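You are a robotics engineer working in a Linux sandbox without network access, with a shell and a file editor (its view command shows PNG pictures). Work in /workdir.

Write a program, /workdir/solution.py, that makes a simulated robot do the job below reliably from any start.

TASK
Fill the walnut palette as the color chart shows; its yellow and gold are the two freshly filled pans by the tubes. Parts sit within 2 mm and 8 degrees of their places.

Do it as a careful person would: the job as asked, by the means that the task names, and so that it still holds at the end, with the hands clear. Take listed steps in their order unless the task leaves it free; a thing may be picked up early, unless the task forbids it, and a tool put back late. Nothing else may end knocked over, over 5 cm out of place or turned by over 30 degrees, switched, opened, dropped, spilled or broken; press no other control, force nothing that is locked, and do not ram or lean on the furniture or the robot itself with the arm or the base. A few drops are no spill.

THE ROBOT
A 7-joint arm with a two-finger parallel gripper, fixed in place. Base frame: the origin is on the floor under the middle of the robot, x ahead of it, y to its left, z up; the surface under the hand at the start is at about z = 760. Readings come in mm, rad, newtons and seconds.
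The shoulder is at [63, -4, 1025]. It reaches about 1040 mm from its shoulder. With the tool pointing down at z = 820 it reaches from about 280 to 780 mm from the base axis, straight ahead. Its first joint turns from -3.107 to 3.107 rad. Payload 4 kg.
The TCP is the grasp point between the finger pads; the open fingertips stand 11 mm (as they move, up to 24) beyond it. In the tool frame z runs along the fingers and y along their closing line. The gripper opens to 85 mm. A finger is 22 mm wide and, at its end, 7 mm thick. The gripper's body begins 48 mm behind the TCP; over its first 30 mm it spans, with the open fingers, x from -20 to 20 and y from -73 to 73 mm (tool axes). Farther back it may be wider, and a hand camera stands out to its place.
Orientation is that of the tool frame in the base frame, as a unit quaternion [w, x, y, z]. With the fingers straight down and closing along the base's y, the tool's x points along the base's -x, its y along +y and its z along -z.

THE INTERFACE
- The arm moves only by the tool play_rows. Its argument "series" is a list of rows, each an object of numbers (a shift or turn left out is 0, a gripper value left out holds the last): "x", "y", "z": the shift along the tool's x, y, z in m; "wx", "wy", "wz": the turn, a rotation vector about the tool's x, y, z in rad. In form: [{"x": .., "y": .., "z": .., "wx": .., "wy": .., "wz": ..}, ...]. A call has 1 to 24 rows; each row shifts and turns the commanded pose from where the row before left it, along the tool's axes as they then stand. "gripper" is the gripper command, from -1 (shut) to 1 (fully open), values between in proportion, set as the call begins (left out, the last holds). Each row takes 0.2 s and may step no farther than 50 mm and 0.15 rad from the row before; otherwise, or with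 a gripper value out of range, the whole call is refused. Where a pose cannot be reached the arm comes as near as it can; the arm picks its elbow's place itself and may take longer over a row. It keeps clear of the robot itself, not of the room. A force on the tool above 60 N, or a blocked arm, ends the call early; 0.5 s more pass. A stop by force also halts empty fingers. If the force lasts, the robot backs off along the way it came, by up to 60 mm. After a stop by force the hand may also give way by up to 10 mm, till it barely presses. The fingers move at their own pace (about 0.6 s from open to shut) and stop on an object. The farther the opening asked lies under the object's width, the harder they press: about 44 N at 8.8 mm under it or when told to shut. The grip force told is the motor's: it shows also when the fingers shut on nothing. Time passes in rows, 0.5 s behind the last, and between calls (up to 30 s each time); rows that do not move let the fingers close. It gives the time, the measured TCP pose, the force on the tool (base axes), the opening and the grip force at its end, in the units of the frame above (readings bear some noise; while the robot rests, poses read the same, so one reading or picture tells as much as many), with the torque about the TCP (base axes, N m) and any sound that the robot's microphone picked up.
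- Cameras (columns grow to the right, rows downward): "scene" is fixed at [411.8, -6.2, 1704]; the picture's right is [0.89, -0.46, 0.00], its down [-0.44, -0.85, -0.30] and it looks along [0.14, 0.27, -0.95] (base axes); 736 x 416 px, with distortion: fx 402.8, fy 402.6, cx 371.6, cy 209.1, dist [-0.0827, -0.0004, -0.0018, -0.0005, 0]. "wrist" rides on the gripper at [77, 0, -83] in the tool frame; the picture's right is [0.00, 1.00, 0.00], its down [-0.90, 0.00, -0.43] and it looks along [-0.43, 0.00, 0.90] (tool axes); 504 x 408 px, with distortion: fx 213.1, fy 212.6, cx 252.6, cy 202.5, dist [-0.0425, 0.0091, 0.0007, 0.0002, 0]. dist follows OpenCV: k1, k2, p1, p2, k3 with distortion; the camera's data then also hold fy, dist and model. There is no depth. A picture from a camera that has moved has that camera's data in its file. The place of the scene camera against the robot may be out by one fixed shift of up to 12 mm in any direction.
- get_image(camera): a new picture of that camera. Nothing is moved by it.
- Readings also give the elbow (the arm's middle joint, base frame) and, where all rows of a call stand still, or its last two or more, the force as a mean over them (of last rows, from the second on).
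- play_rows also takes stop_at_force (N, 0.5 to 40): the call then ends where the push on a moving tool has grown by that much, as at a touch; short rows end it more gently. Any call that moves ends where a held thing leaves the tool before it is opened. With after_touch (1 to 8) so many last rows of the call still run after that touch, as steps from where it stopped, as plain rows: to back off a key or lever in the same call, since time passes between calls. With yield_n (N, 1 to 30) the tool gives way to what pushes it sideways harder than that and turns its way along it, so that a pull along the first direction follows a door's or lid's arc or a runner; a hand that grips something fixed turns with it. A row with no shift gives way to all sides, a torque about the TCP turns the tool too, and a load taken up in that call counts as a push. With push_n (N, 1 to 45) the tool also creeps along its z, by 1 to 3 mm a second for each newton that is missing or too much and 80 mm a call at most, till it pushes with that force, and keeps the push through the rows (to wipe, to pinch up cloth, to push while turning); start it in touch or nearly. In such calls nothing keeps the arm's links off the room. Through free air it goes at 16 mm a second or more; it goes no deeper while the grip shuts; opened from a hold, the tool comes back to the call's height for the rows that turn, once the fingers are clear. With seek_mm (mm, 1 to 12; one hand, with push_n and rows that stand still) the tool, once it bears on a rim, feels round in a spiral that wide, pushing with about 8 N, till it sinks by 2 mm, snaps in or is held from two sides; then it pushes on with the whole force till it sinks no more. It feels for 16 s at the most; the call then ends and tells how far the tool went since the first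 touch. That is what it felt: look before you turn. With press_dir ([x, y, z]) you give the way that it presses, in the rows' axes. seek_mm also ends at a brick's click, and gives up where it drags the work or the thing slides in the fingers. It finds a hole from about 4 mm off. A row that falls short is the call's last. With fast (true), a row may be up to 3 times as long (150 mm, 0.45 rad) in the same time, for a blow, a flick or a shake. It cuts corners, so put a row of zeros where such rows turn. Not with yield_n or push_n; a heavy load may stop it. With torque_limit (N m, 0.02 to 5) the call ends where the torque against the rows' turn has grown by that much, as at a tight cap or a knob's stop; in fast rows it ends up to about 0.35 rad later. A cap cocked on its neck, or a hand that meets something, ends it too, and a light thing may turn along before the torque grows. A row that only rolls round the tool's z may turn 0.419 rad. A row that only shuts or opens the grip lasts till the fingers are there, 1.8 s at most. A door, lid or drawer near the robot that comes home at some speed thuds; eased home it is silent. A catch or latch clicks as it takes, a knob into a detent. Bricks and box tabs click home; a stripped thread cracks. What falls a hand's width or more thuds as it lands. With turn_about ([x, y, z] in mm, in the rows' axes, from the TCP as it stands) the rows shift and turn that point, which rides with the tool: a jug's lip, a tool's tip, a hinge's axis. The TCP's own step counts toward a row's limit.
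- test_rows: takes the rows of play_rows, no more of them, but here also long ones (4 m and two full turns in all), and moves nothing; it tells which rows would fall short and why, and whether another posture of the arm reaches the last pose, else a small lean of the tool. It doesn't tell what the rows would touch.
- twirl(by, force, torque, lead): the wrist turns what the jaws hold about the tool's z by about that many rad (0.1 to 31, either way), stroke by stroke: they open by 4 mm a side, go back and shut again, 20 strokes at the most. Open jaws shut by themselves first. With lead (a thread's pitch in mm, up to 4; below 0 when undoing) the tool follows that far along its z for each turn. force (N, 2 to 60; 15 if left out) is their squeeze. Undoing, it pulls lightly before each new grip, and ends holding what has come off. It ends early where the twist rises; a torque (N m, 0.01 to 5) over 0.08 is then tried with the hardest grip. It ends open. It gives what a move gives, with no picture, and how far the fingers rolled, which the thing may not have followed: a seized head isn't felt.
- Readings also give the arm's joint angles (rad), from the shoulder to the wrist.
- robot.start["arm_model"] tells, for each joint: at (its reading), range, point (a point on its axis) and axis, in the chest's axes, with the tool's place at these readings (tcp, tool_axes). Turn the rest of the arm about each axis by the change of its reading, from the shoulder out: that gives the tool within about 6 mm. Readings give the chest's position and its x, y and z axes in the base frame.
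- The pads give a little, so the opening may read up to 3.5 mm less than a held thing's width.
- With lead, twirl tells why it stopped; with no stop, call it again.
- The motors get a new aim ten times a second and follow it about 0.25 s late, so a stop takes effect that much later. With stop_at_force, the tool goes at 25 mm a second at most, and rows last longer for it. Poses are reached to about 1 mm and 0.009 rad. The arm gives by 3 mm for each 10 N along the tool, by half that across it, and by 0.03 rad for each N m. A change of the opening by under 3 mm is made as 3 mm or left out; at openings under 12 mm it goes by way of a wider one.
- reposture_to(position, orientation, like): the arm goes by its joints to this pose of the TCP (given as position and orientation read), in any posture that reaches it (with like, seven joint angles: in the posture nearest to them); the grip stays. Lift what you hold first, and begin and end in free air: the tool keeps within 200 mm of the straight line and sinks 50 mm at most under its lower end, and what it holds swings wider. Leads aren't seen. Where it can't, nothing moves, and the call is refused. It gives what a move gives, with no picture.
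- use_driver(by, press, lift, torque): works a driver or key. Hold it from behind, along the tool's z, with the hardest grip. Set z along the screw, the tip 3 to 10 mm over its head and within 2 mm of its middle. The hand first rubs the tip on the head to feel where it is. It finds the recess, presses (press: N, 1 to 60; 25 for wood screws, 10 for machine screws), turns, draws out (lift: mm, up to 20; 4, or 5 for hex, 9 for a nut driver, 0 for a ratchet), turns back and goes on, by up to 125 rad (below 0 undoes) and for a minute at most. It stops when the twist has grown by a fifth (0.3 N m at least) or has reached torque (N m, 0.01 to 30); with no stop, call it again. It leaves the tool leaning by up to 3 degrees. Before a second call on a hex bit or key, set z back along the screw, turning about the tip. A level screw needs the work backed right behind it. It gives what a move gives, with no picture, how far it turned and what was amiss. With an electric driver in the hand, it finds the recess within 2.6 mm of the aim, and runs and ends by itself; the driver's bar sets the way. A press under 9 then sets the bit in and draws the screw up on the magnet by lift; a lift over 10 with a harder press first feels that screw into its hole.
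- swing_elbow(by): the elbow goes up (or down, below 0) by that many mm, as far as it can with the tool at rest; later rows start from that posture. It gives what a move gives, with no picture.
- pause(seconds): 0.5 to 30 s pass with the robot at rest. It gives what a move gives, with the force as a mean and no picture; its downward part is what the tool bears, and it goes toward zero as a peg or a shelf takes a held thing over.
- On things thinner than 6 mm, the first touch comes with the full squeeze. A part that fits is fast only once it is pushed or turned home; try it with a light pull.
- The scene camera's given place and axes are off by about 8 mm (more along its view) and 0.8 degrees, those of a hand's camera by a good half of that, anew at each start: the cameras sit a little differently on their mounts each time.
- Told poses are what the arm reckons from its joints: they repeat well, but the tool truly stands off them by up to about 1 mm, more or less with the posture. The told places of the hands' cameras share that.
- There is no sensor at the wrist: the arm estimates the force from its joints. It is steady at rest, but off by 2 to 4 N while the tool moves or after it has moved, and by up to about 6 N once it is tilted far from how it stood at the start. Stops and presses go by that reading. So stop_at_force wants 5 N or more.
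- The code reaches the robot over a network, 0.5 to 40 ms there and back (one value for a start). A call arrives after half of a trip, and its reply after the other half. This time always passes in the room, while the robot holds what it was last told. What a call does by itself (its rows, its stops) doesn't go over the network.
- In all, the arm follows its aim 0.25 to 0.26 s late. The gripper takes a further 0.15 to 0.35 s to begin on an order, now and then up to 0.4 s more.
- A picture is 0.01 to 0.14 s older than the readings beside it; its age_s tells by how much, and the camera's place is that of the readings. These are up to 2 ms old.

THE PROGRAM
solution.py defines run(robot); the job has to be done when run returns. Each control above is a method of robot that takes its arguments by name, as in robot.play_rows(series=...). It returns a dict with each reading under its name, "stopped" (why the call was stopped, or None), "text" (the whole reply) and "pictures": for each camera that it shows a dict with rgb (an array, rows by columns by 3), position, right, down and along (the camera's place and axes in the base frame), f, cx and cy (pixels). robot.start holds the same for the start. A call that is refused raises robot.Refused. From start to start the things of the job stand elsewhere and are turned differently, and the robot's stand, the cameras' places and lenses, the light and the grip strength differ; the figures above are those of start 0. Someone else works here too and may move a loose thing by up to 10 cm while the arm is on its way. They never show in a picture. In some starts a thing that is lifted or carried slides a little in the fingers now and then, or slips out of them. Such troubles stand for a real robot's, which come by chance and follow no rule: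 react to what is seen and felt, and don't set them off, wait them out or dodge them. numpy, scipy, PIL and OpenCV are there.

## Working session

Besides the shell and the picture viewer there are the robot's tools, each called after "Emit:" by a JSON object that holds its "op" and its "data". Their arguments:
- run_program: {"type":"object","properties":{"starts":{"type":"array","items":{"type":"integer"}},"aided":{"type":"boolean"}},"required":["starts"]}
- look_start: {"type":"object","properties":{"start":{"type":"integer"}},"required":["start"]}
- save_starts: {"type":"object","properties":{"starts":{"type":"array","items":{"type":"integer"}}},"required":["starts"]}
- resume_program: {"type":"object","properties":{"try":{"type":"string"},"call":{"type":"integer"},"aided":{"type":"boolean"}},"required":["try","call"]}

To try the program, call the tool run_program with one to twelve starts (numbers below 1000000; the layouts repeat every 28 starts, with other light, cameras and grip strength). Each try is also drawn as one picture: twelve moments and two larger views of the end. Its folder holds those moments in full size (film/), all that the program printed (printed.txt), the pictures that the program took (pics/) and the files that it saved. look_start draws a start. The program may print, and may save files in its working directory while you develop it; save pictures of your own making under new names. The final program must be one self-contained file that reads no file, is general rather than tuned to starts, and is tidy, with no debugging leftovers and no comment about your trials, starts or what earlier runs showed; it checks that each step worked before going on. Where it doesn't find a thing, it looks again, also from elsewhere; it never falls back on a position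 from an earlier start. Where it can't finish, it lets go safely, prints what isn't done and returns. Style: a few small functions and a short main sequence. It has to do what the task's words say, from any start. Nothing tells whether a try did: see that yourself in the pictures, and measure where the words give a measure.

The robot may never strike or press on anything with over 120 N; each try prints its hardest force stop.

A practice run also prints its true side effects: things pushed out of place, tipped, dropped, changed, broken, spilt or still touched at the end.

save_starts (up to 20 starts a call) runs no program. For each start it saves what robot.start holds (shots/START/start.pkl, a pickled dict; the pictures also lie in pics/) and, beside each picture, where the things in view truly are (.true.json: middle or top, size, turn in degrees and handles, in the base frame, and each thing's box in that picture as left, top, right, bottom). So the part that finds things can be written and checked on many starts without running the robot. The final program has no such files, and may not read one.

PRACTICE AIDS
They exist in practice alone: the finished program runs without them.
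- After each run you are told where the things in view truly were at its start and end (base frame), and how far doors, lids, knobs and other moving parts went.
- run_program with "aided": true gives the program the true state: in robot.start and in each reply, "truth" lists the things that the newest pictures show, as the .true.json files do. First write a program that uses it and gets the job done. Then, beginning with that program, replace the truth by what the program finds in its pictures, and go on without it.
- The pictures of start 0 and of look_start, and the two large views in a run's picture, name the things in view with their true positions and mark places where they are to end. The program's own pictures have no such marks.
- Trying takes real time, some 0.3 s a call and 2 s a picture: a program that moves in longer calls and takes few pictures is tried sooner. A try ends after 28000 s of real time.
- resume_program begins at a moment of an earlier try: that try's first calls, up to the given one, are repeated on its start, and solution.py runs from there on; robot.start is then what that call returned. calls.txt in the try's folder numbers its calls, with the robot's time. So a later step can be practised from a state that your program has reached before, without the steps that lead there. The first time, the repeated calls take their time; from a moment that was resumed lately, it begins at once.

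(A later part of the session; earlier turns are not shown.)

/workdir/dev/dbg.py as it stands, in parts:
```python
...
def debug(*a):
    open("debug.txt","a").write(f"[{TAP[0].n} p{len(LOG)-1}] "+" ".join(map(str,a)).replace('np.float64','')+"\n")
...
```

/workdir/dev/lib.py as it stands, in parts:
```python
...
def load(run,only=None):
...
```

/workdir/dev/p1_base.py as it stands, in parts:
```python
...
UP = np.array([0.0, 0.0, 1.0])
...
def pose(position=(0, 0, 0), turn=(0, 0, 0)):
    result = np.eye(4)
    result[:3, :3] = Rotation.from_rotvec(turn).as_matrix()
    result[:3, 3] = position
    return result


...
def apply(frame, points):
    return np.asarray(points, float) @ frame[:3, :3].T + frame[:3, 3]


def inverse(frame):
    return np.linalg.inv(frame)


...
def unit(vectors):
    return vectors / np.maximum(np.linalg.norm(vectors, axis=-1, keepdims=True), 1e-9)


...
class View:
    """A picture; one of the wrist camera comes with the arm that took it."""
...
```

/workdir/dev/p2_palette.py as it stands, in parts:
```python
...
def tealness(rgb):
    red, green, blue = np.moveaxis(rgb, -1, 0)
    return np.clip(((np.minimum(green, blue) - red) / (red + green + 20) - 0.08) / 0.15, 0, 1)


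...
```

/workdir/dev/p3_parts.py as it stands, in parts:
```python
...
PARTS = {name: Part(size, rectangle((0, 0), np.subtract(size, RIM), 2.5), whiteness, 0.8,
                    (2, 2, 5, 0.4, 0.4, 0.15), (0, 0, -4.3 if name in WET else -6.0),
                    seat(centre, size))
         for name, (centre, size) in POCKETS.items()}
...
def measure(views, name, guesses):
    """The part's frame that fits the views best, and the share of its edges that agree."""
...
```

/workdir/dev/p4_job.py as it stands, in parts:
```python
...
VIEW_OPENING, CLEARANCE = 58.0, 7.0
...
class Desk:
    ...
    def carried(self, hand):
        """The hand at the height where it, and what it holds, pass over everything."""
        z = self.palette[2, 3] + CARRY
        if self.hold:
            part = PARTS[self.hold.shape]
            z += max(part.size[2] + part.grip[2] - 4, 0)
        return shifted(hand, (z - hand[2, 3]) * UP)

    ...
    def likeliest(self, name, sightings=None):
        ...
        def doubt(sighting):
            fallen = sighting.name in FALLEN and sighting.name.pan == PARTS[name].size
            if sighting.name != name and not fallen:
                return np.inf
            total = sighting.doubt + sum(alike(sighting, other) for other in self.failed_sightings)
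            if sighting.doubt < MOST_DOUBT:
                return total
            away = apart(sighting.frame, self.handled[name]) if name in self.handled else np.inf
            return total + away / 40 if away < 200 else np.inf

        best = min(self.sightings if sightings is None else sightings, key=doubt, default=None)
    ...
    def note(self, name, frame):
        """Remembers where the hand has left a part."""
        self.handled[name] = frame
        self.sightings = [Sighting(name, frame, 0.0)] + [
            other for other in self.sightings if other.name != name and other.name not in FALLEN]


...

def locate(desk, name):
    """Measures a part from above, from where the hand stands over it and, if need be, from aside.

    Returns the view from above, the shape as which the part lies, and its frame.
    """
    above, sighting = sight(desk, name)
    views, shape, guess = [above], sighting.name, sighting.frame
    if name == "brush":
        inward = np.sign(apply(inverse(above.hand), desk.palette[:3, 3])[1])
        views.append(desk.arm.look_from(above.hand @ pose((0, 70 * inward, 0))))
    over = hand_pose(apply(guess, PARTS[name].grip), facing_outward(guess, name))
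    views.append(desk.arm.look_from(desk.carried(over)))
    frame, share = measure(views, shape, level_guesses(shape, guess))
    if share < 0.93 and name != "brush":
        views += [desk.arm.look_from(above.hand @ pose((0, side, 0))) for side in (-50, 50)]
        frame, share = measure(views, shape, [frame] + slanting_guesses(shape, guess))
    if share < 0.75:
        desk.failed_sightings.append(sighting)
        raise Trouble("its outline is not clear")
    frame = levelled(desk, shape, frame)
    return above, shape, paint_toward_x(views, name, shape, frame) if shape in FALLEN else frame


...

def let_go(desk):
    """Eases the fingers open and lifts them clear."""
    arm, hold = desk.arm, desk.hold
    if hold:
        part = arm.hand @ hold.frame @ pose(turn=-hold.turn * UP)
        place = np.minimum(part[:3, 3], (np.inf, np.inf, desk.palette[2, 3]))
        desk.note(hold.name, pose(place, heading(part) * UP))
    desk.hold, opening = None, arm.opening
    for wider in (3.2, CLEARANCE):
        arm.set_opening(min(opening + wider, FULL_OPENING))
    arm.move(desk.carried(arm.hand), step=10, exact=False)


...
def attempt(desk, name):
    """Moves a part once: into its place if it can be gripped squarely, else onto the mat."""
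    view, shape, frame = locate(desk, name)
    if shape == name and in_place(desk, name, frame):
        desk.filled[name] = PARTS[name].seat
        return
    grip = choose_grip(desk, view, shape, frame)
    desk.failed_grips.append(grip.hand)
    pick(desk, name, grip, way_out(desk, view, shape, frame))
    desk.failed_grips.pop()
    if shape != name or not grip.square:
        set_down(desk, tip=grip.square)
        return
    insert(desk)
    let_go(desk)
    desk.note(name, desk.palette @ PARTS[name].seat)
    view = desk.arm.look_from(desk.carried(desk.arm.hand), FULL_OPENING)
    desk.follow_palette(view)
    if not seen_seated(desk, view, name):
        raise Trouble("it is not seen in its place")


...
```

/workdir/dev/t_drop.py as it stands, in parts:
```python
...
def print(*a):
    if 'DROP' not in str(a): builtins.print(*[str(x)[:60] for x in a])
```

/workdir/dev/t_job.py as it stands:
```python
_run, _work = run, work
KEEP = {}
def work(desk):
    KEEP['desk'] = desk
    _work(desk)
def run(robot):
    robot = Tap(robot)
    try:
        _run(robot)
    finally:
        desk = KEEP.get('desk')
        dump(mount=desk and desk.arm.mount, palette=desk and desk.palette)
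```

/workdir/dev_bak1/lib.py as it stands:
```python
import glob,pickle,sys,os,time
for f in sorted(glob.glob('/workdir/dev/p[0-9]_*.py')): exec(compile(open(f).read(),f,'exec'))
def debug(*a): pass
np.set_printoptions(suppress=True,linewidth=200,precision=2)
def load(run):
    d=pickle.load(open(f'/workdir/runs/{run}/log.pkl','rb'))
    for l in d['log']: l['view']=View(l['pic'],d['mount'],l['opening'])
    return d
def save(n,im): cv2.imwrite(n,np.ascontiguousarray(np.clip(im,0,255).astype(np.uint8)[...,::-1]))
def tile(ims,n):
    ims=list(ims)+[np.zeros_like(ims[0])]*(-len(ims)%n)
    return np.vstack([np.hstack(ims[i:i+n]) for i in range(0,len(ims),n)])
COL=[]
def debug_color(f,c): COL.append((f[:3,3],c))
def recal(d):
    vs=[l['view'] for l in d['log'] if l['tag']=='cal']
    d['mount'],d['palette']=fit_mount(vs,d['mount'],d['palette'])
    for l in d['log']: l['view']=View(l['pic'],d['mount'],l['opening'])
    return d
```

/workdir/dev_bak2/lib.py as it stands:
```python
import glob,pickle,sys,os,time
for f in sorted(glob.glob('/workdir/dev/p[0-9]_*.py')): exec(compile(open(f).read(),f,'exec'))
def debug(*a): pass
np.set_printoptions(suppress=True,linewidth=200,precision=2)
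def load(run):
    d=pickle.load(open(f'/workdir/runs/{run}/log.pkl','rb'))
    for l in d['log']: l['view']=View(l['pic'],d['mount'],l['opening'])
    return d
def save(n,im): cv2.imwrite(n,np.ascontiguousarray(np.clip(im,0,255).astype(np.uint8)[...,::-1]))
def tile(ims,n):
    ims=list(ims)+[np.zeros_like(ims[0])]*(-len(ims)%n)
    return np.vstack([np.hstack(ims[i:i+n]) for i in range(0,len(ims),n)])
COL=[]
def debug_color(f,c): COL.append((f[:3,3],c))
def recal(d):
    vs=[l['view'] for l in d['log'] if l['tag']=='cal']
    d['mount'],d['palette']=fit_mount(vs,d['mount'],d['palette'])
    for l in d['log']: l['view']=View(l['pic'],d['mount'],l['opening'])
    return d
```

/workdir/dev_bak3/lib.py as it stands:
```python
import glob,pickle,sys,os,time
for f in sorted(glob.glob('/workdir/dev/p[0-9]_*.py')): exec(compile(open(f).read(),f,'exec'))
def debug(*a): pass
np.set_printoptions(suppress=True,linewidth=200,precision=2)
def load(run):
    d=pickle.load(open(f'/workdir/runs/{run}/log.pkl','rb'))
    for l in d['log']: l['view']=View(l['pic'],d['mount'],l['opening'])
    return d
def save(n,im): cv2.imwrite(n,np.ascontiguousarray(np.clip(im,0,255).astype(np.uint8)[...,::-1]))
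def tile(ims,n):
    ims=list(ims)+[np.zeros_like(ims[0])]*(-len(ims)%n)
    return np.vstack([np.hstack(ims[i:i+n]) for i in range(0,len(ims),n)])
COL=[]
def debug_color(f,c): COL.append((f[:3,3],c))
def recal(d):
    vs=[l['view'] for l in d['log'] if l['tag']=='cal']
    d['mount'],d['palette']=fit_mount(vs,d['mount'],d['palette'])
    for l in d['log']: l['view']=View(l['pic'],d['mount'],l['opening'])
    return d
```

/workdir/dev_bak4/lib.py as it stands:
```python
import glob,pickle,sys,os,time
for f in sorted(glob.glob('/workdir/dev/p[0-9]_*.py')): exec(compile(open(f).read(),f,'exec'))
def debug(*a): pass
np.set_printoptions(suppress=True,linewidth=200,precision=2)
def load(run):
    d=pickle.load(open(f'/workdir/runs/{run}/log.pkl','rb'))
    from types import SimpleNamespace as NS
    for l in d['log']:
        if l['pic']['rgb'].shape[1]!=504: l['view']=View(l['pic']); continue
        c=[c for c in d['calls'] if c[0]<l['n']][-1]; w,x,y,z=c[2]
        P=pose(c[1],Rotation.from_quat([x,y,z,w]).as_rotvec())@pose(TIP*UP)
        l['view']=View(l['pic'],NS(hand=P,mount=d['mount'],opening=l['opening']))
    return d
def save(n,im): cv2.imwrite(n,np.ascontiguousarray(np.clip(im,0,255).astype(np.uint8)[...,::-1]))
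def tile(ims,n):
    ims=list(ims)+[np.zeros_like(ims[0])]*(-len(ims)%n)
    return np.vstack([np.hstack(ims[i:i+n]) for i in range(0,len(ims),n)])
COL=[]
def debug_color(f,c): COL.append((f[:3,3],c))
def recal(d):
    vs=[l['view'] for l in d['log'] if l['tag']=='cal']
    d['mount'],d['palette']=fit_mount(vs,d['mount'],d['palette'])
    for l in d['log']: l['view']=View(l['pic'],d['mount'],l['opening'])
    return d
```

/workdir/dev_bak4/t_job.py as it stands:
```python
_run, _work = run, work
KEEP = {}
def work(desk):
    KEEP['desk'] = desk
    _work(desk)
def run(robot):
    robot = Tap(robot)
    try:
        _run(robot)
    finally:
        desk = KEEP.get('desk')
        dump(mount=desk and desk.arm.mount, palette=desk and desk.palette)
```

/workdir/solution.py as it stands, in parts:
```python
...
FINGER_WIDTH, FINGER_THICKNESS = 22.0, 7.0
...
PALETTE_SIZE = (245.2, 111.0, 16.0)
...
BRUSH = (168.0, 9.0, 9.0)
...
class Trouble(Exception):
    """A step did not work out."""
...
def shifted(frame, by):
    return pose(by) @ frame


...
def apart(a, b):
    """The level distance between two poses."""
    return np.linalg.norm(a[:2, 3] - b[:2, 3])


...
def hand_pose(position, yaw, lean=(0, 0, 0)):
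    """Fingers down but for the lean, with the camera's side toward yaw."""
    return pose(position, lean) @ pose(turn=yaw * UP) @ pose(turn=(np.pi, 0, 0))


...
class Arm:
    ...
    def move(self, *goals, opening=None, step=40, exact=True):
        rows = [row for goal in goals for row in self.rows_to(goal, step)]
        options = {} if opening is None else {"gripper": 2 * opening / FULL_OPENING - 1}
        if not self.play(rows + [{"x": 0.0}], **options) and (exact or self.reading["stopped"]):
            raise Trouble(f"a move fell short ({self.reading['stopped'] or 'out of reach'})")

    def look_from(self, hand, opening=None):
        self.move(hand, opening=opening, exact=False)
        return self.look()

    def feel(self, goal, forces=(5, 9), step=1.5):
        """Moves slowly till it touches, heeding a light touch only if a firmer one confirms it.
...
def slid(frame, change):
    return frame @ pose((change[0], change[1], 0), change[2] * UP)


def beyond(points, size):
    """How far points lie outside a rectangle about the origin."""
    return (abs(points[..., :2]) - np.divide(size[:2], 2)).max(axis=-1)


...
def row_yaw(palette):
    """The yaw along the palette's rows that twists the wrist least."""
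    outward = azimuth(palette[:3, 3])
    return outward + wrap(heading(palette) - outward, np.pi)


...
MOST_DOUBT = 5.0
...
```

```bash
cd /workdir; cat > /tmp/y3.py <<'E'
exec(open('/workdir/dev/lib.py').read())
from multiprocessing import Pool
cases=pickle.load(open('/tmp/brush_cases.pkl','rb'))
def mk(t):
    v=View.__new__(View); v.rgb,v.focal,v.centre,v.dist,v.hand,v.camera,v.opening=t; v.rgb=v.rgb.astype(np.float32); return v
R=lambda a:a[...,0]; G=lambda a:a[...,1]; B=lambda a:a[...,2]
SH={'cur':lambda a:np.minimum(R(a)-G(a),0),
 'n20':lambda a:np.minimum(R(a)-G(a),0)/(R(a)+G(a)+20),
 'n50':lambda a:np.minimum(R(a)-G(a),0)/(R(a)+G(a)+50),
 'teal':lambda a:-tealness(a),
 'n8':lambda a:np.minimum(R(a)-G(a),0)/(R(a)+G(a)+8)}
def one(c):
    vs=[mk(t) for t in c['views']]
    h=vs[2].hand; x=h[:3,0]*(1,1,0); x=unit(x)*np.sign((c['p']-h[:3,3])@x)
    g=pose((*(h[:2,3]+12*x[:2]),c['palette'][2,3]),np.arctan2(x[1],x[0])*UP)
    out=[]
    for k,s in SH.items():
        PARTS['brush']=PARTS['brush']._replace(shade=s)
        f,sh=measure(vs,'brush',[g]); out.append(f"{sh:.2f} {apply(inverse(c['palette']),f[:3,3]).round(1)}".replace('  ',' '))
    return f"{c['run'][:3]}_{c['run'][9:]} {c['share']} | "+' | '.join(out)
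with Pool(2) as p: print('\n'.join(p.map(one,cases[18:])))
E
OMP_NUM_THREADS=1 python3 /tmp/y3.py
```

```text
023_37 0.98 | 0.92 [ -24.7 -113.2  -0.3] | 0.83 [ -24.7 -113.4  -0.7] | 0.84 [ -24.7 -113.3  -0.6] | 0.66 [ -24.1 -113.8  -1.6] | 0.81 [ -24.6 -113.4  -0.7]
023_37 0.97 | 0.92 [ -24.7 -113.2  -0.3] | 0.83 [ -24.7 -113.4  -0.7] | 0.84 [ -24.7 -113.3  -0.6] | 0.66 [ -24.1 -113.8  -1.6] | 0.81 [ -24.6 -113.4  -0.7]
023_37 0.92 | 0.90 [231.9 -4.5 -5.8] | 0.84 [231.7 -4.5 -6.1] | 0.86 [231.8 -4.5 -6.1] | 0.78 [231.9 -4.  -6.5] | 0.84 [231.7 -4.5 -6.2]
023_37 0.92 | 0.90 [231.9 -4.5 -5.8] | 0.84 [231.7 -4.5 -6.1] | 0.86 [231.8 -4.5 -6.1] | 0.78 [231.9 -4.  -6.5] | 0.84 [231.7 -4.5 -6.2]
023_37 0.77 | 0.84 [227.9 -3.9 -5.1] | 0.82 [227.8 -4.2 -5.6] | 0.83 [227.8 -4.2 -5.6] | 0.70 [227.8 -3.4 -5.8] | 0.81 [227.8 -4.2 -5.7]
023_37 0.39 | 0.84 [227.9 -3.9 -5.1] | 0.82 [227.8 -4.2 -5.6] | 0.83 [227.8 -4.2 -5.6] | 0.70 [227.8 -3.4 -5.8] | 0.81 [227.8 -4.2 -5.7]
024_31 0.99 | 0.98 [ -23.7 -113.2  -1.1] | 0.95 [ -23.7 -113.4  -1.7] | 0.95 [ -23.6 -113.3  -1.5] | 0.90 [ -23.9 -113.4  -1.8] | 0.92 [ -23.6 -113.4  -1.7]
024_35 0.95 | 0.93 [ -25.7 -112.4  0.1] | 0.88 [ -25.8 -112.5  -0.3] | 0.89 [ -25.8 -112.5  -0.2] | 0.68 [ -25.9 -112.4  -0.6] | 0.85 [ -25.8 -112.5  -0.3]
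024_37 0.96 | 0.95 [ -24.8 -113.3  -0.4] | 0.88 [ -24.5 -113.4  -1. ] | 0.92 [ -24.5 -113.4  -0.8] | 0.67 [ -24.2 -113.8  -1.8] | 0.88 [ -24.4 -113.4  -1. ]
024_39 0.92 | 0.95 [ -24.8 -113.1  -0.1] | 0.85 [ -25. -113.1  -0.3] | 0.86 [ -24.9 -113.1  -0.3] | 0.90 [ -25. -113.  -0.3] | 0.82 [ -24.9 -113.2  -0.4]
024_40 0.93 | 0.92 [ -24.4 -114.  -0.2] | 0.83 [ -24.5 -114.  -0.5] | 0.86 [ -24.5 -114.  -0.5] | 0.81 [ -24.7 -114.  -0.7] | 0.81 [ -24.6 -114.1  -0.5]
024_41 0.97 | 0.96 [ -25.6 -112.   0.2] | 0.82 [ -25.9 -112.  -0.3] | 0.90 [ -25.9 -112.  -0. ] | 0.72 [ -26.2 -111.9  -0.5] | 0.80 [ -25.9 -112.  -0.3]
024_42 0.97 | 0.99 [ -24.7 -112.3  -0.4] | 0.92 [ -24.5 -112.4  -1. ] | 0.92 [ -24.6 -112.4  -0.8] | 0.89 [ -24.8 -112.5  -1.1] | 0.92 [ -24.5 -112.4  -0.9]
024_43 0.96 | 0.95 [ -25.2 -112.3  0.5] | 0.78 [ -25.3 -112.3  0.2] | 0.83 [ -25.3 -112.4  0.1] | 0.76 [ -25.5 -112.2  -0.2] | 0.78 [ -25.3 -112.2  0.2]
024_44 0.92 | 0.91 [ -25. -111.6  -0.2] | 0.86 [ -25.1 -111.6  -0.3] | 0.88 [ -25.2 -111.6  -0.2] | 0.72 [ -25.4 -111.6  -0.8] | 0.84 [ -25.3 -111.6  -0.4]
024_45 0.95 | 0.96 [ -24.4 -112.5  0.1] | 0.83 [ -24.6 -112.5  -0.5] | 0.85 [ -24.6 -112.5  -0.4] | 0.67 [ -24.9 -112.4  -0.5] | 0.84 [ -24.6 -112.5  -0.5]
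024_46 0.96 | 0.95 [ -25.3 -111.5  0.8] | 0.84 [ -25.4 -111.7  0.3] | 0.84 [ -25.3 -111.6  0.4] | 0.86 [ -25.5 -111.6  0.1] | 0.83 [ -25.4 -111.7  0.3]
024_47 0.93 | 0.93 [ -25.3 -113.4  0. ] | 0.78 [ -25.5 -113.4  -0.5] | 0.80 [ -25.4 -113.4  -0.4] | 0.64 [ -25.9 -113.4  -0.8] | 0.76 [ -25.5 -113.4  -0.5]
030_40 0.95 | 0.95 [ -25.6 -112.6  -0.1] | 0.82 [ -25.7 -112.6  -0.4] | 0.85 [ -25.8 -112.6  -0.5] | 0.80 [ -25.8 -112.5  -0.4] | 0.76 [ -25.7 -112.6  -0.4]
030_43 0.98 | 0.97 [ -24.4 -112.5  0.3] | 0.82 [ -24.6 -112.5  -0.2] | 0.85 [ -24.6 -112.5  -0.2] | 0.75 [ -24.8 -112.4  -0.6] | 0.80 [ -24.6 -112.5  -0.2]
030_44 0.93 | 0.93 [ -24.6 -111.9  -0.2] | 0.84 [ -24.8 -112.  -0.5] | 0.86 [ -24.8 -112.  -0.6] | 0.73 [ -25.1 -112.  -1. ] | 0.83 [ -24.8 -112.  -0.5]
030_48 0.96 | 0.97 [ -25.5 -111.6  0.5] | 0.84 [ -25.8 -111.7  -0.3] | 0.86 [ -25.7 -111.7  -0.2] | 0.70 [ -25.9 -111.6  -0.5] | 0.83 [ -25.7 -111.7  -0.3]
030_49 0.95 | 0.92 [ -24.7 -112.1  -0.1] | 0.84 [ -25. -112.2  -0.5] | 0.87 [ -24.9 -112.1  -0.5] | 0.79 [ -25.1 -112.2  -1.2] | 0.82 [ -25. -112.2  -0.6]
030_50 0.93 | 0.93 [ -25. -112.3  0.2] | 0.84 [ -25.2 -112.4  -0.1] | 0.87 [ -25.1 -112.4  -0.1] | 0.68 [ -25.4 -112.4  -0.4] | 0.83 [ -25.2 -112.4  -0.1]
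030_51 0.93 | 0.92 [ -24.6 -111.1  1.3] | 0.79 [ -24.8 -111.1  0.8] | 0.80 [ -24.7 -111.1  0.8] | 0.77 [ -24.8 -111.1  0.3] | 0.79 [ -24.8 -111.1  0.8]
030_52 0.96 | 0.96 [ -24.6 -112.9  -0.7] | 0.87 [ -24.7 -113.  -1.1] | 0.89 [ -24.7 -113.  -1. ] | 0.87 [ -24.8 -112.9  -1.4] | 0.85 [ -24.7 -113.  -1.2]
030_53 0.98 | 0.98 [ -25. -113.1  0.3] | 0.92 [ -25. -113.2  -0.2] | 0.95 [ -25. -113.2  -0.2] | 0.82 [ -25.3 -113.2  -0.3] | 0.89 [ -25.1 -113.1  -0.2]
030_54 0.92 | 0.91 [ -23.4 -112.1  -0.8] | 0.83 [ -23.5 -112.2  -1.1] | 0.84 [ -23.6 -112.2  -1.1] | 0.82 [ -23.3 -112.4  -1.9] | 0.82 [ -23.5 -112.2  -1.2]
030_55 0.9 | 0.95 [ -23.1 -113.7  -0.7] | 0.87 [ -22.9 -113.9  -1.2] | 0.89 [ -22.9 -113.8  -1.2] | 0.81 [ -23. -113.8  -1.5] | 0.87 [ -22.9 -113.9  -1.2]
030_72 0.97 | 0.95 [ -24.4 -112.4  -0.2] | 0.89 [ -24.6 -112.4  -0.4] | 0.89 [ -24.6 -112.4  -0.3] | 0.90 [ -24.7 -112.3  -0.3] | 0.84 [ -24.7 -112.4  -0.4]
032_1008 0.96 | 0.97 [ -25. -113.4  0.1] | 0.86 [ -25.1 -113.4  -0.5] | 0.87 [ -25. -113.4  -0.3] | 0.72 [ -25.2 -113.3  -0.5] | 0.85 [ -25.1 -113.4  -0.4]
032_1017 0.99 | 1.00 [ -26.2 -112.6  1.7] | 0.95 [ -26.1 -112.7  1.3] | 0.96 [ -26.1 -112.7  1.3] | 0.92 [ -26.3 -112.8  1.1] | 0.94 [ -26.1 -112.7  1.3]
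035_1008 0.96 | 0.96 [ -25. -112.2  0.4] | 0.84 [ -25.2 -112.3  -0.1] | 0.87 [ -25.1 -112.3  0. ] | 0.73 [ -25.3 -112.2  -0.2] | 0.83 [ -25.2 -112.3  -0.1]
035_1017 1.0 | 0.99 [ -23.3 -112.4  -0.5] | 0.91 [ -23.3 -112.6  -1. ] | 0.94 [ -23.4 -112.5  -0.9] | 0.92 [ -23.4 -112.6  -1. ] | 0.92 [ -23.4 -112.6  -0.9]
035_250001 0.93 | 0.93 [ -25. -112.  1.] | 0.83 [ -25.2 -112.   0.5] | 0.84 [ -25.2 -112.   0.5] | 0.83 [ -25.4 -111.9  0.4] | 0.83 [ -25.2 -112.   0.5]
035_400444 0.99 | 0.99 [ -25.2 -112.6  0.3] | 0.87 [ -25.2 -112.7  -0.1] | 0.90 [ -25.3 -112.7  -0.2] | 0.93 [ -25.5 -112.6  -0.3] | 0.86 [ -25.2 -112.7  -0.1]
035_654321 0.97 | 0.97 [ -25. -112.5  0.1] | 0.86 [ -25.1 -112.7  -0.5] | 0.87 [ -25.1 -112.6  -0.4] | 0.83 [ -25.4 -112.5  -0.7] | 0.85 [ -25.1 -112.7  -0.6]
035_77777 0.98 | 0.98 [ -25.4 -112.4  0. ] | 0.84 [ -25.6 -112.6  -0.8] | 0.87 [ -25.6 -112.5  -0.8] | 0.92 [ -25.7 -112.4  -1.3] | 0.84 [ -25.6 -112.6  -0.9]
035_888001 1.0 | 1.00 [ -23.7 -112.5  -0.3] | 0.92 [ -23.6 -112.6  -0.8] | 0.94 [ -23.6 -112.6  -0.8] | 0.93 [ -23.7 -112.7  -1.1] | 0.92 [ -23.6 -112.6  -0.8]
035_888001 0.88 | 0.88 [-221.1 -12.3  -8.3] | 0.90 [-221.  -12.4  -9. ] | 0.91 [-221.1 -12.3  -8.9] | 0.90 [-220.9 -12.  -8.7] | 0.91 [-221.  -12.3  -8.9]
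035_888001 0.95 | 0.79 [-16.5 -45.4  3.5] | 0.71 [-16.6 -45.5  3.1] | 0.75 [-16.6 -45.5  3. ] | 0.75 [-17.4 -45.5 -1.6] | 0.65 [-16.8 -45.4  3.3]
035_888001 0.96 | 0.96 [-15.8 -44.8  8.7] | 0.72 [-15.5 -44.8  2. ] | 0.75 [-15.5 -44.7  2. ] | 0.76 [-14.9 -44.7  4.8] | 0.72 [-15.6 -44.7  2. ]
035_888001 0.69 | 0.71 [-218.9  1.7  -3.7] | 0.82 [-218.7  -0.6  -5.2] | 0.85 [-218.8  -0.5  -5.2] | 0.95 [-219.3  -5.6  -7.3] | 0.83 [-218.7  -0.5  -5.2]
035_888001 0.61 | 0.58 [170.9 71.3 -11.2] | 0.58 [176.8 71.3 -4.5] | 0.48 [176.9 71.4 -6. ] | 0.47 [170.4 67. -15.4] | 0.57 [176.9 71.4 -4.6]
035_999999 0.96 | 0.95 [ -24.8 -112.1  0.1] | 0.88 [ -24.9 -112.2  -0.4] | 0.89 [ -24.9 -112.2  -0.3] | 0.91 [ -25. -112.1  -0.4] | 0.85 [ -25. -112.2  -0.4]
036_2001 0.83 | 0.83 [ -70.2 -112.3  -1.8] | 0.75 [ -70.7 -112.5  -2.6] | 0.74 [ -70.6 -112.4  -2.5] | 0.74 [ -71.3 -112.7  -3.6] | 0.73 [ -70.7 -112.5  -2.6]
036_2002 0.96 | 0.96 [ -23.5 -114.5  -0.1] | 0.88 [ -23.4 -114.6  -0.5] | 0.90 [ -23.4 -114.6  -0.4] | 0.86 [ -23.5 -114.6  -0.9] | 0.88 [ -23.4 -114.6  -0.5]
036_2004 0.97 | 0.97 [-32.1 -94.1  0.2] | 0.88 [-32.2 -94.2 -0.5] | 0.90 [-32.2 -94.2 -0.4] | 0.95 [-32.2 -94.1 -0.5] | 0.89 [-32.2 -94.3 -0.5]
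036_2004 0.26 | 0.39 [-58.8 -26.8 -38. ] | 0.39 [-58.8 -26.8 -38. ] | 0.39 [-58.8 -26.8 -38. ] | 0.39 [-58.8 -26.8 -38. ] | 0.39 [-58.8 -26.8 -38. ]
036_2004 0.95 | 0.93 [-25.9 -77.1 -6.3] | 0.87 [-26.2 -77.1 -6.8] | 0.90 [-26.1 -77.1 -6.8] | 0.86 [-26.2 -76.9 -6.7] | 0.83 [-26.1 -77.2 -6.8]
036_2005 0.98 | 0.98 [ -25.9 -111.   0.7] | 0.85 [ -26. -111.1  0.2] | 0.88 [ -26. -111.   0.2] | 0.82 [ -26.2 -111.  -0. ] | 0.85 [ -26. -111.1  0.1]
036_2006 0.96 | 0.96 [ -24.2 -111.2  -0. ] | 0.87 [ -24.3 -111.3  -0.4] | 0.87 [ -24.3 -111.3  -0.4] | 0.91 [ -24.3 -111.2  -0.8] | 0.86 [ -24.2 -111.3  -0.5]
040_2002 0.98 | 0.98 [ -24. -112.5  -0.6] | 0.90 [ -24. -112.6  -1.2] | 0.93 [ -24. -112.6  -1. ] | 0.89 [ -24.2 -112.7  -1.4] | 0.90 [ -23.9 -112.7  -1.3]
040_2002 0.39 | 0.39 [ -0.7 -48.1 -35.9] | 0.39 [ -0.7 -48.1 -35.9] | 0.39 [ -0.7 -48.1 -35.9] | 0.39 [ -0.7 -48.1 -35.9] | 0.39 [ -0.7 -48.1 -35.9]
040_2002 0.93 | 0.92 [-18.6 -95.7 -7.5] | 0.82 [-18.3 -95.9 -8.1] | 0.83 [-18.4 -95.9 -8. ] | 0.82 [-18.7 -95.8 -8.3] | 0.82 [-18.3 -95.9 -8.2]
040_2003 0.95 | 0.95 [ -25.4 -112.4  0.2] | 0.83 [ -25.6 -112.5  -0.2] | 0.84 [ -25.6 -112.5  -0.3] | 0.84 [ -25.6 -112.3  -0.5] | 0.80 [ -25.7 -112.5  -0.3]
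040_2004 0.98 | 0.98 [ -24.8 -112.7  0.2] | 0.88 [ -24.9 -112.8  -0.4] | 0.90 [ -24.8 -112.8  -0.4] | 0.93 [ -24.9 -112.7  -0.5] | 0.87 [ -24.9 -112.8  -0.4]
040_2004 0.27 | 0.39 [-55.9 -49.1 -38. ] | 0.39 [-55.9 -49.1 -38. ] | 0.39 [-55.9 -49.1 -38. ] | 0.39 [-55.9 -49.1 -38. ] | 0.39 [-55.9 -49.1 -38. ]
040_2004 0.74 | 0.75 [-20.6 -69.  -6.3] | 0.83 [-20.8 -68.7 -7.3] | 0.79 [-20.8 -68.7 -7.2] | 0.90 [-20.8 -68.7 -7.1] | 0.84 [-20.8 -68.6 -7.3]
040_2004 0.57 | 0.49 [ 187.7 -137.9  8.9] | 0.52 [ 181.8 -146.3  -3.9] | 0.52 [ 182.5 -141.7  5.2] | 0.41 [ 179.4 -145.6 -17.9] | 0.60 [ 186.1 -144.6  -0.7]
040_2004 0.48 | 0.55 [-230.2 -137.  13.1] | 0.53 [-231.8 -143.5  2.5] | 0.45 [-230.7 -137.9  10.8] | 0.43 [-220.8 -146.5 -18.3] | 0.49 [-231.6 -143.6  2.8]
040_2004 0.74 | 0.74 [-20.7 -69.  -6.1] | 0.87 [-20.7 -68.7 -6.9] | 0.82 [-20.7 -68.7 -6.7] | 0.88 [-20.8 -68.7 -6.8] | 0.87 [-20.7 -68.7 -7. ]
040_2005 0.98 | 0.98 [ -25. -112.   0.3] | 0.88 [ -25.1 -112.1  -0.2] | 0.90 [ -25. -112.1  -0.1] | 0.80 [ -25.3 -112.1  -0.4] | 0.86 [ -25.1 -112.1  -0.3]
040_2005 0.27 | 0.36 [-55.1 -47.3 -34.6] | 0.36 [-55.1 -47.3 -34.6] | 0.36 [-55.1 -47.3 -34.6] | 0.36 [-55.1 -47.3 -34.6] | 0.36 [-55.1 -47.3 -34.6]
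040_2005 0.68 | 0.53 [ 231.4 -149.7  -2.5] | 0.75 [ 232.2 -149.8  2.4] | 0.74 [ 232.3 -150.   2.3] | 0.46 [ 219.1 -148.3 -17.5] | 0.73 [ 232.3 -149.9  2.4]
040_2005 0.39 | 0.37 [182.1 65.8 -2.7] | 0.50 [173.4 63.9 -11.8] | 0.45 [176.8 64.4 -9.4] | 0.41 [174.9 67.1 -14.6] | 0.44 [176.9 62.3 -6.1]
040_2005 0.41 | 0.41 [-18.7 -62.6 -7. ] | 0.66 [-19. -61.5 -6.4] | 0.57 [-19. -61.6 -6.5] | 0.36 [-19.2 -61.7 -7.1] | 0.65 [-18.9 -61.4 -6.5]
040_2005 0.56 | 0.45 [-234.6 -135.1  12.4] | 0.45 [-234.3 -140.4  3.9] | 0.54 [-236. -135.  13.2] | 0.41 [-216.1 -146.1 -20.1] | 0.50 [-230.9 -143.   2.8]
040_2007 1.0 | 1.00 [ -25.1 -112.2  0.4] | 0.91 [ -25.2 -112.2  -0. ] | 0.96 [ -25.1 -112.2  -0. ] | 0.76 [ -25.4 -112.2  -0.2] | 0.88 [ -25.2 -112.3  -0.1]
040_2008 0.99 | 0.99 [ -24.9 -112.6  0.3] | 0.91 [ -25. -112.7  -0.5] | 0.93 [ -25. -112.6  -0.4] | 0.97 [ -25.1 -112.6  -0.6] | 0.90 [ -25. -112.7  -0.5]
040_2008 1.0 | 1.00 [-16.6 -40.9  5.1] | 0.91 [-16.7 -40.6  4.9] | 0.96 [-16.7 -40.8  4.8] | 0.99 [-16.8 -40.8  4.5] | 0.83 [-16.8 -40.5  4.9]
```

```bash
cd /workdir; rm -rf dev_bak5; cp -r dev dev_bak5; python3 - <<'E'
p='/workdir/dev/p4_job.py'; s=open(p).read()
s=s.replace('''            if sighting.doubt < MOST_DOUBT:
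                return total
            away = apart(sighting.frame, self.handled[name]) if name in self.handled else np.inf
            return total + away / 40 if away < 200 else np.inf
''','''            away = apart(sighting.frame, self.handled.get(name, sighting.frame))
            if sighting.doubt < MOST_DOUBT:
                return total + away / 400
            return total + away / 40 if name in self.handled and away < 200 else np.inf
''')
s=s.replace('''def locate(desk, name):
''','''def wall_gap(desk, frame, aside=0):
    """How far from the palette the brush is gripped, or a point beside that."""
    spot = apply(frame, (PARTS["brush"].grip[0], aside, 0))
    return beyond(apply(inverse(desk.palette), spot), PALETTE_SIZE)


def hemmed_in(desk, name, frame):
    """Whether this is the brush, on the mat and too near the palette for a finger to go between."""
    return (name == "brush" and abs(frame[2, 3] - desk.mat - BRUSH[2]) < 3
            and 2 < wall_gap(desk, frame) < (BRUSH[1] + CLEARANCE) / 2 + FINGER_THICKNESS + 1.5)


def locate(desk, name):
''')
s=s.replace('''        inward = np.sign(apply(inverse(above.hand), desk.palette[:3, 3])[1])
        views.append(desk.arm.look_from(above.hand @ pose((0, 70 * inward, 0))))
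''','''        inward = np.sign(apply(inverse(above.hand), desk.palette[:3, 3])[1])
        side = -inward if 0 < wall_gap(desk, guess) < 30 else inward
        views.append(desk.arm.look_from(above.hand @ pose((0, 70 * side, 0))))
''')
s=s.replace('''    if share < 0.75:
        desk.failed''','''    if share < (0.35 if hemmed_in(desk, name, frame) else 0.75):
        desk.failed''')
s=s.replace('''def let_go(desk):
''','''def roll_away(desk, frame):
    """Rolls the brush off the palette's wall under the shut fingers, which go twice as far."""
    arm, gap = desk.arm, wall_gap(desk, frame)
    away = frame[:3, 1] * (1, 1, 0) * np.sign(wall_gap(desk, frame, 1) - gap)
    top = apply(frame, (PARTS["brush"].grip[0], 0, 0))
    hand = hand_pose(top + (FINGER_WIDTH / 2 + 2 - gap) * away, row_yaw(slid(frame, (0, 0, np.pi / 2))))
    arm.move(desk.carried(hand), opening=4)
    arm.move(shifted(hand, 12 * UP), step=10)
    desk.note("brush", frame)
    desk.inspected = False
    if arm.feel(shifted(hand, -2 * UP)) > 4.5:
        raise Trouble("the fingers met something on their way down")
    debug("roll", round(gap, 1), round(arm.hand[2, 3] - hand[2, 3], 1), np.round(arm.reading["wrist_force"]))
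    arm.move(shifted(arm.hand, 2 * (gap - 2.5) * away), step=1.5)
    desk.note("brush", shifted(frame, (gap - 2.5) * away))
    arm.move(desk.carried(arm.hand), step=5)


def let_go(desk):
''')
s=s.replace('''        desk.filled[name] = PARTS[name].seat
        return
''','''        desk.filled[name] = PARTS[name].seat
        return
    if hemmed_in(desk, name, frame):
        roll_away(desk, frame)
        return
''')
open(p,'w').write(s)
E
cat > dev/t_brush.py <<'E'

JOB = ("brush",)
ATTEMPTS = 30
_insert = insert
PLAN = []
def insert(desk):
    arm = desk.arm
    if not PLAN:
        rng = np.random.default_rng(int(abs(desk.palette[0,3])*1000))
        PLAN.extend([None] + [(rng.uniform(-40, 10), rng.uniform(-60.5, -65), rng.normal() * 0.02) for _ in range(3)])
    if len(PLAN) > 1:
        u, v, t = PLAN.pop()
        hand = desk.palette @ pose((u, v, 9), t * UP) @ pose(turn=desk.hold.turn * UP) @ inverse(desk.hold.frame)
        arm.move(desk.carried(hand), hand, step=20)
        debug("DROP", u, v, t)
        let_go(desk)
        raise Trouble("DROP")
    _insert(desk)
E
cd dev; cat p[0-9]_*.py dbg.py t_job.py t_brush.py > ../solution.py; python3 -c "import ast;ast.parse(open('../solution.py').read())"; grep -n "JOB" p*.py
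```

```text
p3_parts.py:37:JOB = tuple(PARTS)
p3_parts.py:47:FALLEN = tuple(name for name in PARTS if name not in JOB)
p4_job.py:26:        self.attempts = dict.fromkeys(JOB, 0)
p4_job.py:36:        return [name for name in JOB if name not in self.filled and self.attempts[name] < ATTEMPTS]
p5_main.py:53:    missing = [name for name in JOB if not desk or name not in desk.filled]
```

Emit:
{"op": "run_program", "data": {"starts": [2005,2004,2002,2008], "aided": true}}

```text
start 2005: the program crashed; ended at 86 s after 50 calls; force stops 0; side effects: palette brush is still touched; picture: runs/041_start2005/film.png
truly, at the start (base frame, mm): arylide yellow deep half pan middle [517.0, 408.0, 765.0], turned 132.0 degrees; quinacridone gold half pan middle [533.0, 367.0, 765.0], turned 95.0 degrees; scarlet half pan middle [640.0, 145.0, 771.0], turned -164.0 degrees; rose half pan middle [353.0, 360.0, 771.0], turned 42.0 degrees; violet half pan middle [720.0, 84.0, 771.0], turned 43.0 degrees; cobalt half pan middle [581.0, 77.0, 771.0], turned 135.0 degrees; olive half pan middle [366.0, 437.0, 771.0], turned 54.0 degrees; slate half pan middle [366.0, 297.0, 771.0], turned 105.0 degrees; lemon whole pan middle [718.0, 26.0, 769.0], turned -85.0 degrees; orange whole pan middle [398.0, 405.0, 771.0], turned 42.0 degrees; crimson whole pan middle [611.0, 102.0, 771.0], turned 48.0 degrees; prussian whole pan middle [321.0, 392.0, 771.0], turned 38.0 degrees; turquoise whole pan middle [552.0, 2.0, 771.0], turned 93.0 degrees; emerald whole pan middle [277.0, 273.0, 770.0], turned 43.0 degrees; chestnut whole pan middle [430.0, 374.0, 771.0], turned 36.0 degrees; black whole pan middle [643.0, 70.0, 771.0], turned 54.0 degrees
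truly, at the end (base frame, mm): arylide yellow deep half pan middle [517.0, 408.0, 765.0], turned 132.0 degrees; quinacridone gold half pan middle [533.0, 367.0, 765.0], turned 95.0 degrees; scarlet half pan middle [640.0, 145.0, 771.0], turned -164.0 degrees; rose half pan middle [353.0, 360.0, 771.0], turned 42.0 degrees; violet half pan middle [720.0, 84.0, 771.0], turned 43.0 degrees; cobalt half pan middle [581.0, 77.0, 771.0], turned 135.0 degrees; olive half pan middle [366.0, 437.0, 771.0], turned 54.0 degrees; lemon whole pan middle [718.0, 26.0, 769.0], turned -85.0 degrees; orange whole pan middle [398.0, 405.0, 771.0], turned 42.0 degrees; crimson whole pan middle [611.0, 102.0, 771.0], turned 48.0 degrees; prussian whole pan middle [321.0, 392.0, 771.0], turned 38.0 degrees; turquoise whole pan middle [552.0, 2.0, 771.0], turned 93.0 degrees; emerald whole pan middle [276.0, 273.0, 770.0], turned 44.0 degrees; chestnut whole pan middle [430.0, 374.0, 771.0], turned 36.0 degrees; black whole pan middle [643.0, 70.0, 771.0], turned 54.0 degrees; buff half pan middle [385.0, 328.0, 771.0], turned 51.0 degrees
Traceback (most recent call last):
  File "solution.py", line 1493, in run
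    _run(robot)
    ~~~~^^^^^^^
  File "solution.py", line 1441, in run
    work(desk)
    ~~~~^^^^^^
  File "solution.py", line 1489, in work
    _work(desk)
    ~~~~~^^^^^^
  File "solution.py", line 1414, in work
    attempt(desk, name)
    ~~~~~~~^^^^^^^^^^^^
  File "solution.py", line 1351, in attempt
    insert(desk)
    ~~~~~~^^^^^^
  File "solution.py", line 1506, in insert
    PLAN.extend([None] + [(rng.uniform(-40, 10), rng.uniform(-60.5, -65), rng.normal() * 0.02) for _ in range(3)])
                                                 ~~~~~~~~~~~^^^^^^^^^^^^
  File "numpy/random/_generator.pyx", line 1098, in numpy.random._generator.Generator.uniform
  File "numpy/random/_common.pyx", line 635, in numpy.random._common.cont
  File "numpy/random/_common.pyx", line 433, in numpy.random._common.check_constraint
ValueError: high - low < 0

start 2004: the program crashed; ended at 85 s after 50 calls; force stops 0; side effects: palette brush is still touched; picture: runs/041_start2004/film.png
truly, at the start (base frame, mm): arylide yellow deep half pan middle [541.0, -162.0, 765.0], turned 176.0 degrees; quinacridone gold half pan middle [560.0, -11.0, 765.0], turned 14.0 degrees; scarlet half pan middle [446.0, -310.0, 771.0], turned 66.0 degrees; rose half pan middle [404.0, 55.0, 771.0], turned -3.0 degrees; violet half pan middle [509.0, -415.0, 771.0], turned -142.0 degrees; cobalt half pan middle [287.0, -335.0, 770.0], turned 107.0 degrees; olive half pan middle [468.0, 100.0, 771.0], turned 9.0 degrees; slate half pan middle [323.0, 1.0, 771.0], turned 177.0 degrees; lemon whole pan middle [427.0, -417.0, 771.0], turned -1.0 degrees; orange whole pan middle [468.0, 55.0, 771.0], turned -3.0 degrees; crimson whole pan middle [404.0, -310.0, 771.0], turned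 3.0 degrees; prussian whole pan middle [387.0, 119.0, 771.0], turned 117.0 degrees; turquoise whole pan middle [323.0, -384.0, 771.0], turned -50.0 degrees; emerald whole pan middle [316.0, 64.0, 771.0], turned 155.0 degrees; chestnut whole pan middle [491.0, 15.0, 771.0], turned 163.0 degrees; black whole pan middle [404.0, -355.0, 771.0], turned 9.0 degrees
truly, at the end (base frame, mm): arylide yellow deep half pan middle [541.0, -162.0, 765.0], turned 176.0 degrees; quinacridone gold half pan middle [560.0, -11.0, 765.0], turned 14.0 degrees; scarlet half pan middle [446.0, -310.0, 771.0], turned 66.0 degrees; rose half pan middle [404.0, 55.0, 771.0], turned -3.0 degrees; violet half pan middle [509.0, -415.0, 771.0], turned -142.0 degrees; olive half pan middle [468.0, 100.0, 771.0], turned 9.0 degrees; slate half pan middle [323.0, 1.0, 771.0], turned 177.0 degrees; lemon whole pan middle [427.0, -417.0, 771.0], turned -1.0 degrees; orange whole pan middle [468.0, 55.0, 771.0], turned -3.0 degrees; prussian whole pan middle [387.0, 119.0, 771.0], turned 117.0 degrees; emerald whole pan middle [316.0, 64.0, 771.0], turned 155.0 degrees; chestnut whole pan middle [491.0, 15.0, 771.0], turned 163.0 degrees; buff half pan middle [413.0, 21.0, 771.0], turned -113.0 degrees; mint half pan middle [468.0, -355.0, 771.0], turned 5.0 degrees; porcelain well dish middle [295.0, -276.0, 775.0], turned -10.0 degrees; pocket brush middle [324.0, -125.0, 804.0], turned 2.0 degrees
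Traceback (most recent call last):
  File "solution.py", line 1493, in run
    _run(robot)
    ~~~~^^^^^^^
  File "solution.py", line 1441, in run
    work(desk)
    ~~~~^^^^^^
  File "solution.py", line 1489, in work
    _work(desk)
    ~~~~~^^^^^^
  File "solution.py", line 1414, in work
    attempt(desk, name)
    ~~~~~~~^^^^^^^^^^^^
  File "solution.py", line 1351, in attempt
    insert(desk)
    ~~~~~~^^^^^^
  File "solution.py", line 1506, in insert
    PLAN.extend([None] + [(rng.uniform(-40, 10), rng.uniform(-60.5, -65), rng.normal() * 0.02) for _ in range(3)])
                                                 ~~~~~~~~~~~^^^^^^^^^^^^
  File "numpy/random/_generator.pyx", line 1098, in numpy.random._generator.Generator.uniform
  File "numpy/random/_common.pyx", line 635, in numpy.random._common.cont
  File "numpy/random/_common.pyx", line 433, in numpy.random._common.check_constraint
ValueError: high - low < 0

start 2002: the program crashed; ended at 87 s after 50 calls; force stops 0; side effects: palette brush is still touched; picture: runs/041_start2002/film.png
truly, at the start (base frame, mm): arylide yellow deep half pan middle [415.0, 596.0, 765.0], turned 27.0 degrees; quinacridone gold half pan middle [522.0, 536.0, 765.0], turned 57.0 degrees; scarlet half pan middle [585.0, 288.0, 771.0], turned 46.0 degrees; rose half pan middle [282.0, 501.0, 771.0], turned 42.0 degrees; violet half pan middle [669.0, 260.0, 768.0], turned 141.0 degrees; cobalt half pan middle [494.0, 197.0, 771.0], turned 43.0 degrees; olive half pan middle [296.0, 578.0, 771.0], turned 54.0 degrees; slate half pan middle [254.0, 422.0, 771.0], turned -42.0 degrees; lemon whole pan middle [628.0, 190.0, 771.0], turned -16.0 degrees; orange whole pan middle [372.0, 564.0, 769.0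], turned -93.0 degrees; crimson whole pan middle [540.0, 243.0, 771.0], turned 48.0 degrees; prussian whole pan middle [198.0, 536.0, 769.0], turned -151.0 degrees; turquoise whole pan middle [486.0, 141.0, 771.0], turned -84.0 degrees; emerald whole pan middle [206.0, 461.0, 771.0], turned -4.0 degrees; chestnut whole pan middle [382.0, 516.0, 771.0], turned -130.0 degrees; black whole pan middle [572.0, 211.0, 771.0], turned 54.0 degrees
truly, at the end (base frame, mm): arylide yellow deep half pan middle [415.0, 596.0, 765.0], turned 27.0 degrees; quinacridone gold half pan middle [522.0, 536.0, 765.0], turned 57.0 degrees; scarlet half pan middle [585.0, 289.0, 771.0], turned 46.0 degrees; rose half pan middle [282.0, 501.0, 771.0], turned 42.0 degrees; violet half pan middle [669.0, 261.0, 768.0], turned 142.0 degrees; cobalt half pan middle [494.0, 197.0, 771.0], turned 43.0 degrees; olive half pan middle [296.0, 578.0, 771.0], turned 54.0 degrees; slate half pan middle [254.0, 422.0, 771.0], turned -42.0 degrees; lemon whole pan middle [628.0, 190.0, 771.0], turned -16.0 degrees; orange whole pan middle [372.0, 564.0, 769.0], turned -93.0 degrees; crimson whole pan middle [540.0, 243.0, 771.0], turned 48.0 degrees; prussian whole pan middle [198.0, 535.0, 768.0], turned -149.0 degrees; turquoise whole pan middle [486.0, 141.0, 771.0], turned -84.0 degrees; emerald whole pan middle [206.0, 461.0, 771.0], turned -4.0 degrees; chestnut whole pan middle [382.0, 516.0, 771.0], turned -130.0 degrees; black whole pan middle [572.0, 211.0, 771.0], turned 54.0 degrees
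Traceback (most recent call last):
  File "solution.py", line 1493, in run
    _run(robot)
    ~~~~^^^^^^^
  File "solution.py", line 1441, in run
    work(desk)
    ~~~~^^^^^^
  File "solution.py", line 1489, in work
    _work(desk)
    ~~~~~^^^^^^
  File "solution.py", line 1414, in work
    attempt(desk, name)
    ~~~~~~~^^^^^^^^^^^^
  File "solution.py", line 1351, in attempt
    insert(desk)
    ~~~~~~^^^^^^
  File "solution.py", line 1506, in insert
    PLAN.extend([None] + [(rng.uniform(-40, 10), rng.uniform(-60.5, -65), rng.normal() * 0.02) for _ in range(3)])
                                                 ~~~~~~~~~~~^^^^^^^^^^^^
  File "numpy/random/_generator.pyx", line 1098, in numpy.random._generator.Generator.uniform
  File "numpy/random/_common.pyx", line 635, in numpy.random._common.cont
  File "numpy/random/_common.pyx", line 433, in numpy.random._common.check_constraint
ValueError: high - low < 0

start 2008: the program crashed; ended at 89 s after 50 calls; force stops 0; side effects: palette brush is still touched; picture: runs/041_start2008/film.png
truly, at the start (base frame, mm): arylide yellow deep half pan middle [522.0, 447.0, 765.0], turned -117.0 degrees; quinacridone gold half pan middle [588.0, 404.0, 765.0], turned 80.0 degrees; scarlet half pan middle [656.0, 218.0, 771.0], turned 46.0 degrees; rose half pan middle [349.0, 411.0, 771.0], turned 105.0 degrees; violet half pan middle [761.0, 139.0, 768.0], turned -11.0 degrees; cobalt half pan middle [564.0, 126.0, 771.0], turned 43.0 degrees; olive half pan middle [336.0, 526.0, 770.0], turned 8.0 degrees; slate half pan middle [338.0, 352.0, 771.0], turned 47.0 degrees; lemon whole pan middle [638.0, 76.0, 771.0], turned 36.0 degrees; orange whole pan middle [398.0, 476.0, 771.0],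 turned 42.0 degrees; crimson whole pan middle [611.0, 173.0, 771.0], turned 48.0 degrees; prussian whole pan middle [306.0, 462.0, 771.0], turned 28.0 degrees; turquoise whole pan middle [581.0, 81.0, 771.0], turned -131.0 degrees; emerald whole pan middle [253.0, 372.0, 771.0], turned -23.0 degrees; chestnut whole pan middle [430.0, 444.0, 771.0], turned 36.0 degrees; black whole pan middle [643.0, 141.0, 771.0], turned 54.0 degrees
truly, at the end (base frame, mm): arylide yellow deep half pan middle [522.0, 447.0, 765.0], turned -117.0 degrees; quinacridone gold half pan middle [588.0, 404.0, 765.0], turned 80.0 degrees; scarlet half pan middle [656.0, 218.0, 771.0], turned 46.0 degrees; rose half pan middle [349.0, 411.0, 771.0], turned 105.0 degrees; violet half pan middle [761.0, 138.0, 768.0], turned -11.0 degrees; cobalt half pan middle [564.0, 126.0, 771.0], turned 43.0 degrees; olive half pan middle [336.0, 526.0, 770.0], turned 8.0 degrees; slate half pan middle [338.0, 352.0, 771.0], turned 47.0 degrees; lemon whole pan middle [638.0, 76.0, 771.0], turned 36.0 degrees; orange whole pan middle [398.0, 476.0, 771.0], turned 42.0 degrees; crimson whole pan middle [611.0, 172.0, 771.0], turned 48.0 degrees; prussian whole pan middle [306.0, 462.0, 771.0], turned 28.0 degrees; turquoise whole pan middle [581.0, 81.0, 771.0], turned -131.0 degrees; emerald whole pan middle [253.0, 372.0, 771.0], turned -23.0 degrees; chestnut whole pan middle [430.0, 444.0, 771.0], turned 36.0 degrees; black whole pan middle [643.0, 141.0, 771.0], turned 54.0 degrees
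Traceback (most recent call last):
  File "solution.py", line 1493, in run
    _run(robot)
    ~~~~^^^^^^^
  File "solution.py", line 1441, in run
    work(desk)
    ~~~~^^^^^^
  File "solution.py", line 1489, in work
    _work(desk)
    ~~~~~^^^^^^
  File "solution.py", line 1414, in work
    attempt(desk, name)
    ~~~~~~~^^^^^^^^^^^^
  File "solution.py", line 1351, in attempt
    insert(desk)
    ~~~~~~^^^^^^
  File "solution.py", line 1506, in insert
    PLAN.extend([None] + [(rng.uniform(-40, 10), rng.uniform(-60.5, -65), rng.normal() * 0.02) for _ in range(3)])
                                                 ~~~~~~~~~~~^^^^^^^^^^^^
  File "numpy/random/_generator.pyx", line 1098, in numpy.random._generator.Generator.uniform
  File "numpy/random/_common.pyx", line 635, in numpy.random._common.cont
  File "numpy/random/_common.pyx", line 433, in numpy.random._common.check_constraint
ValueError: high - low < 0
```

```bash
cd /workdir/dev; sed -i 's/rng.uniform(-60.5, -65)/rng.uniform(-65, -60.5)/' t_brush.py; cat p[0-9]_*.py dbg.py t_job.py t_brush.py > ../solution.py
```

```text
(no output)
```

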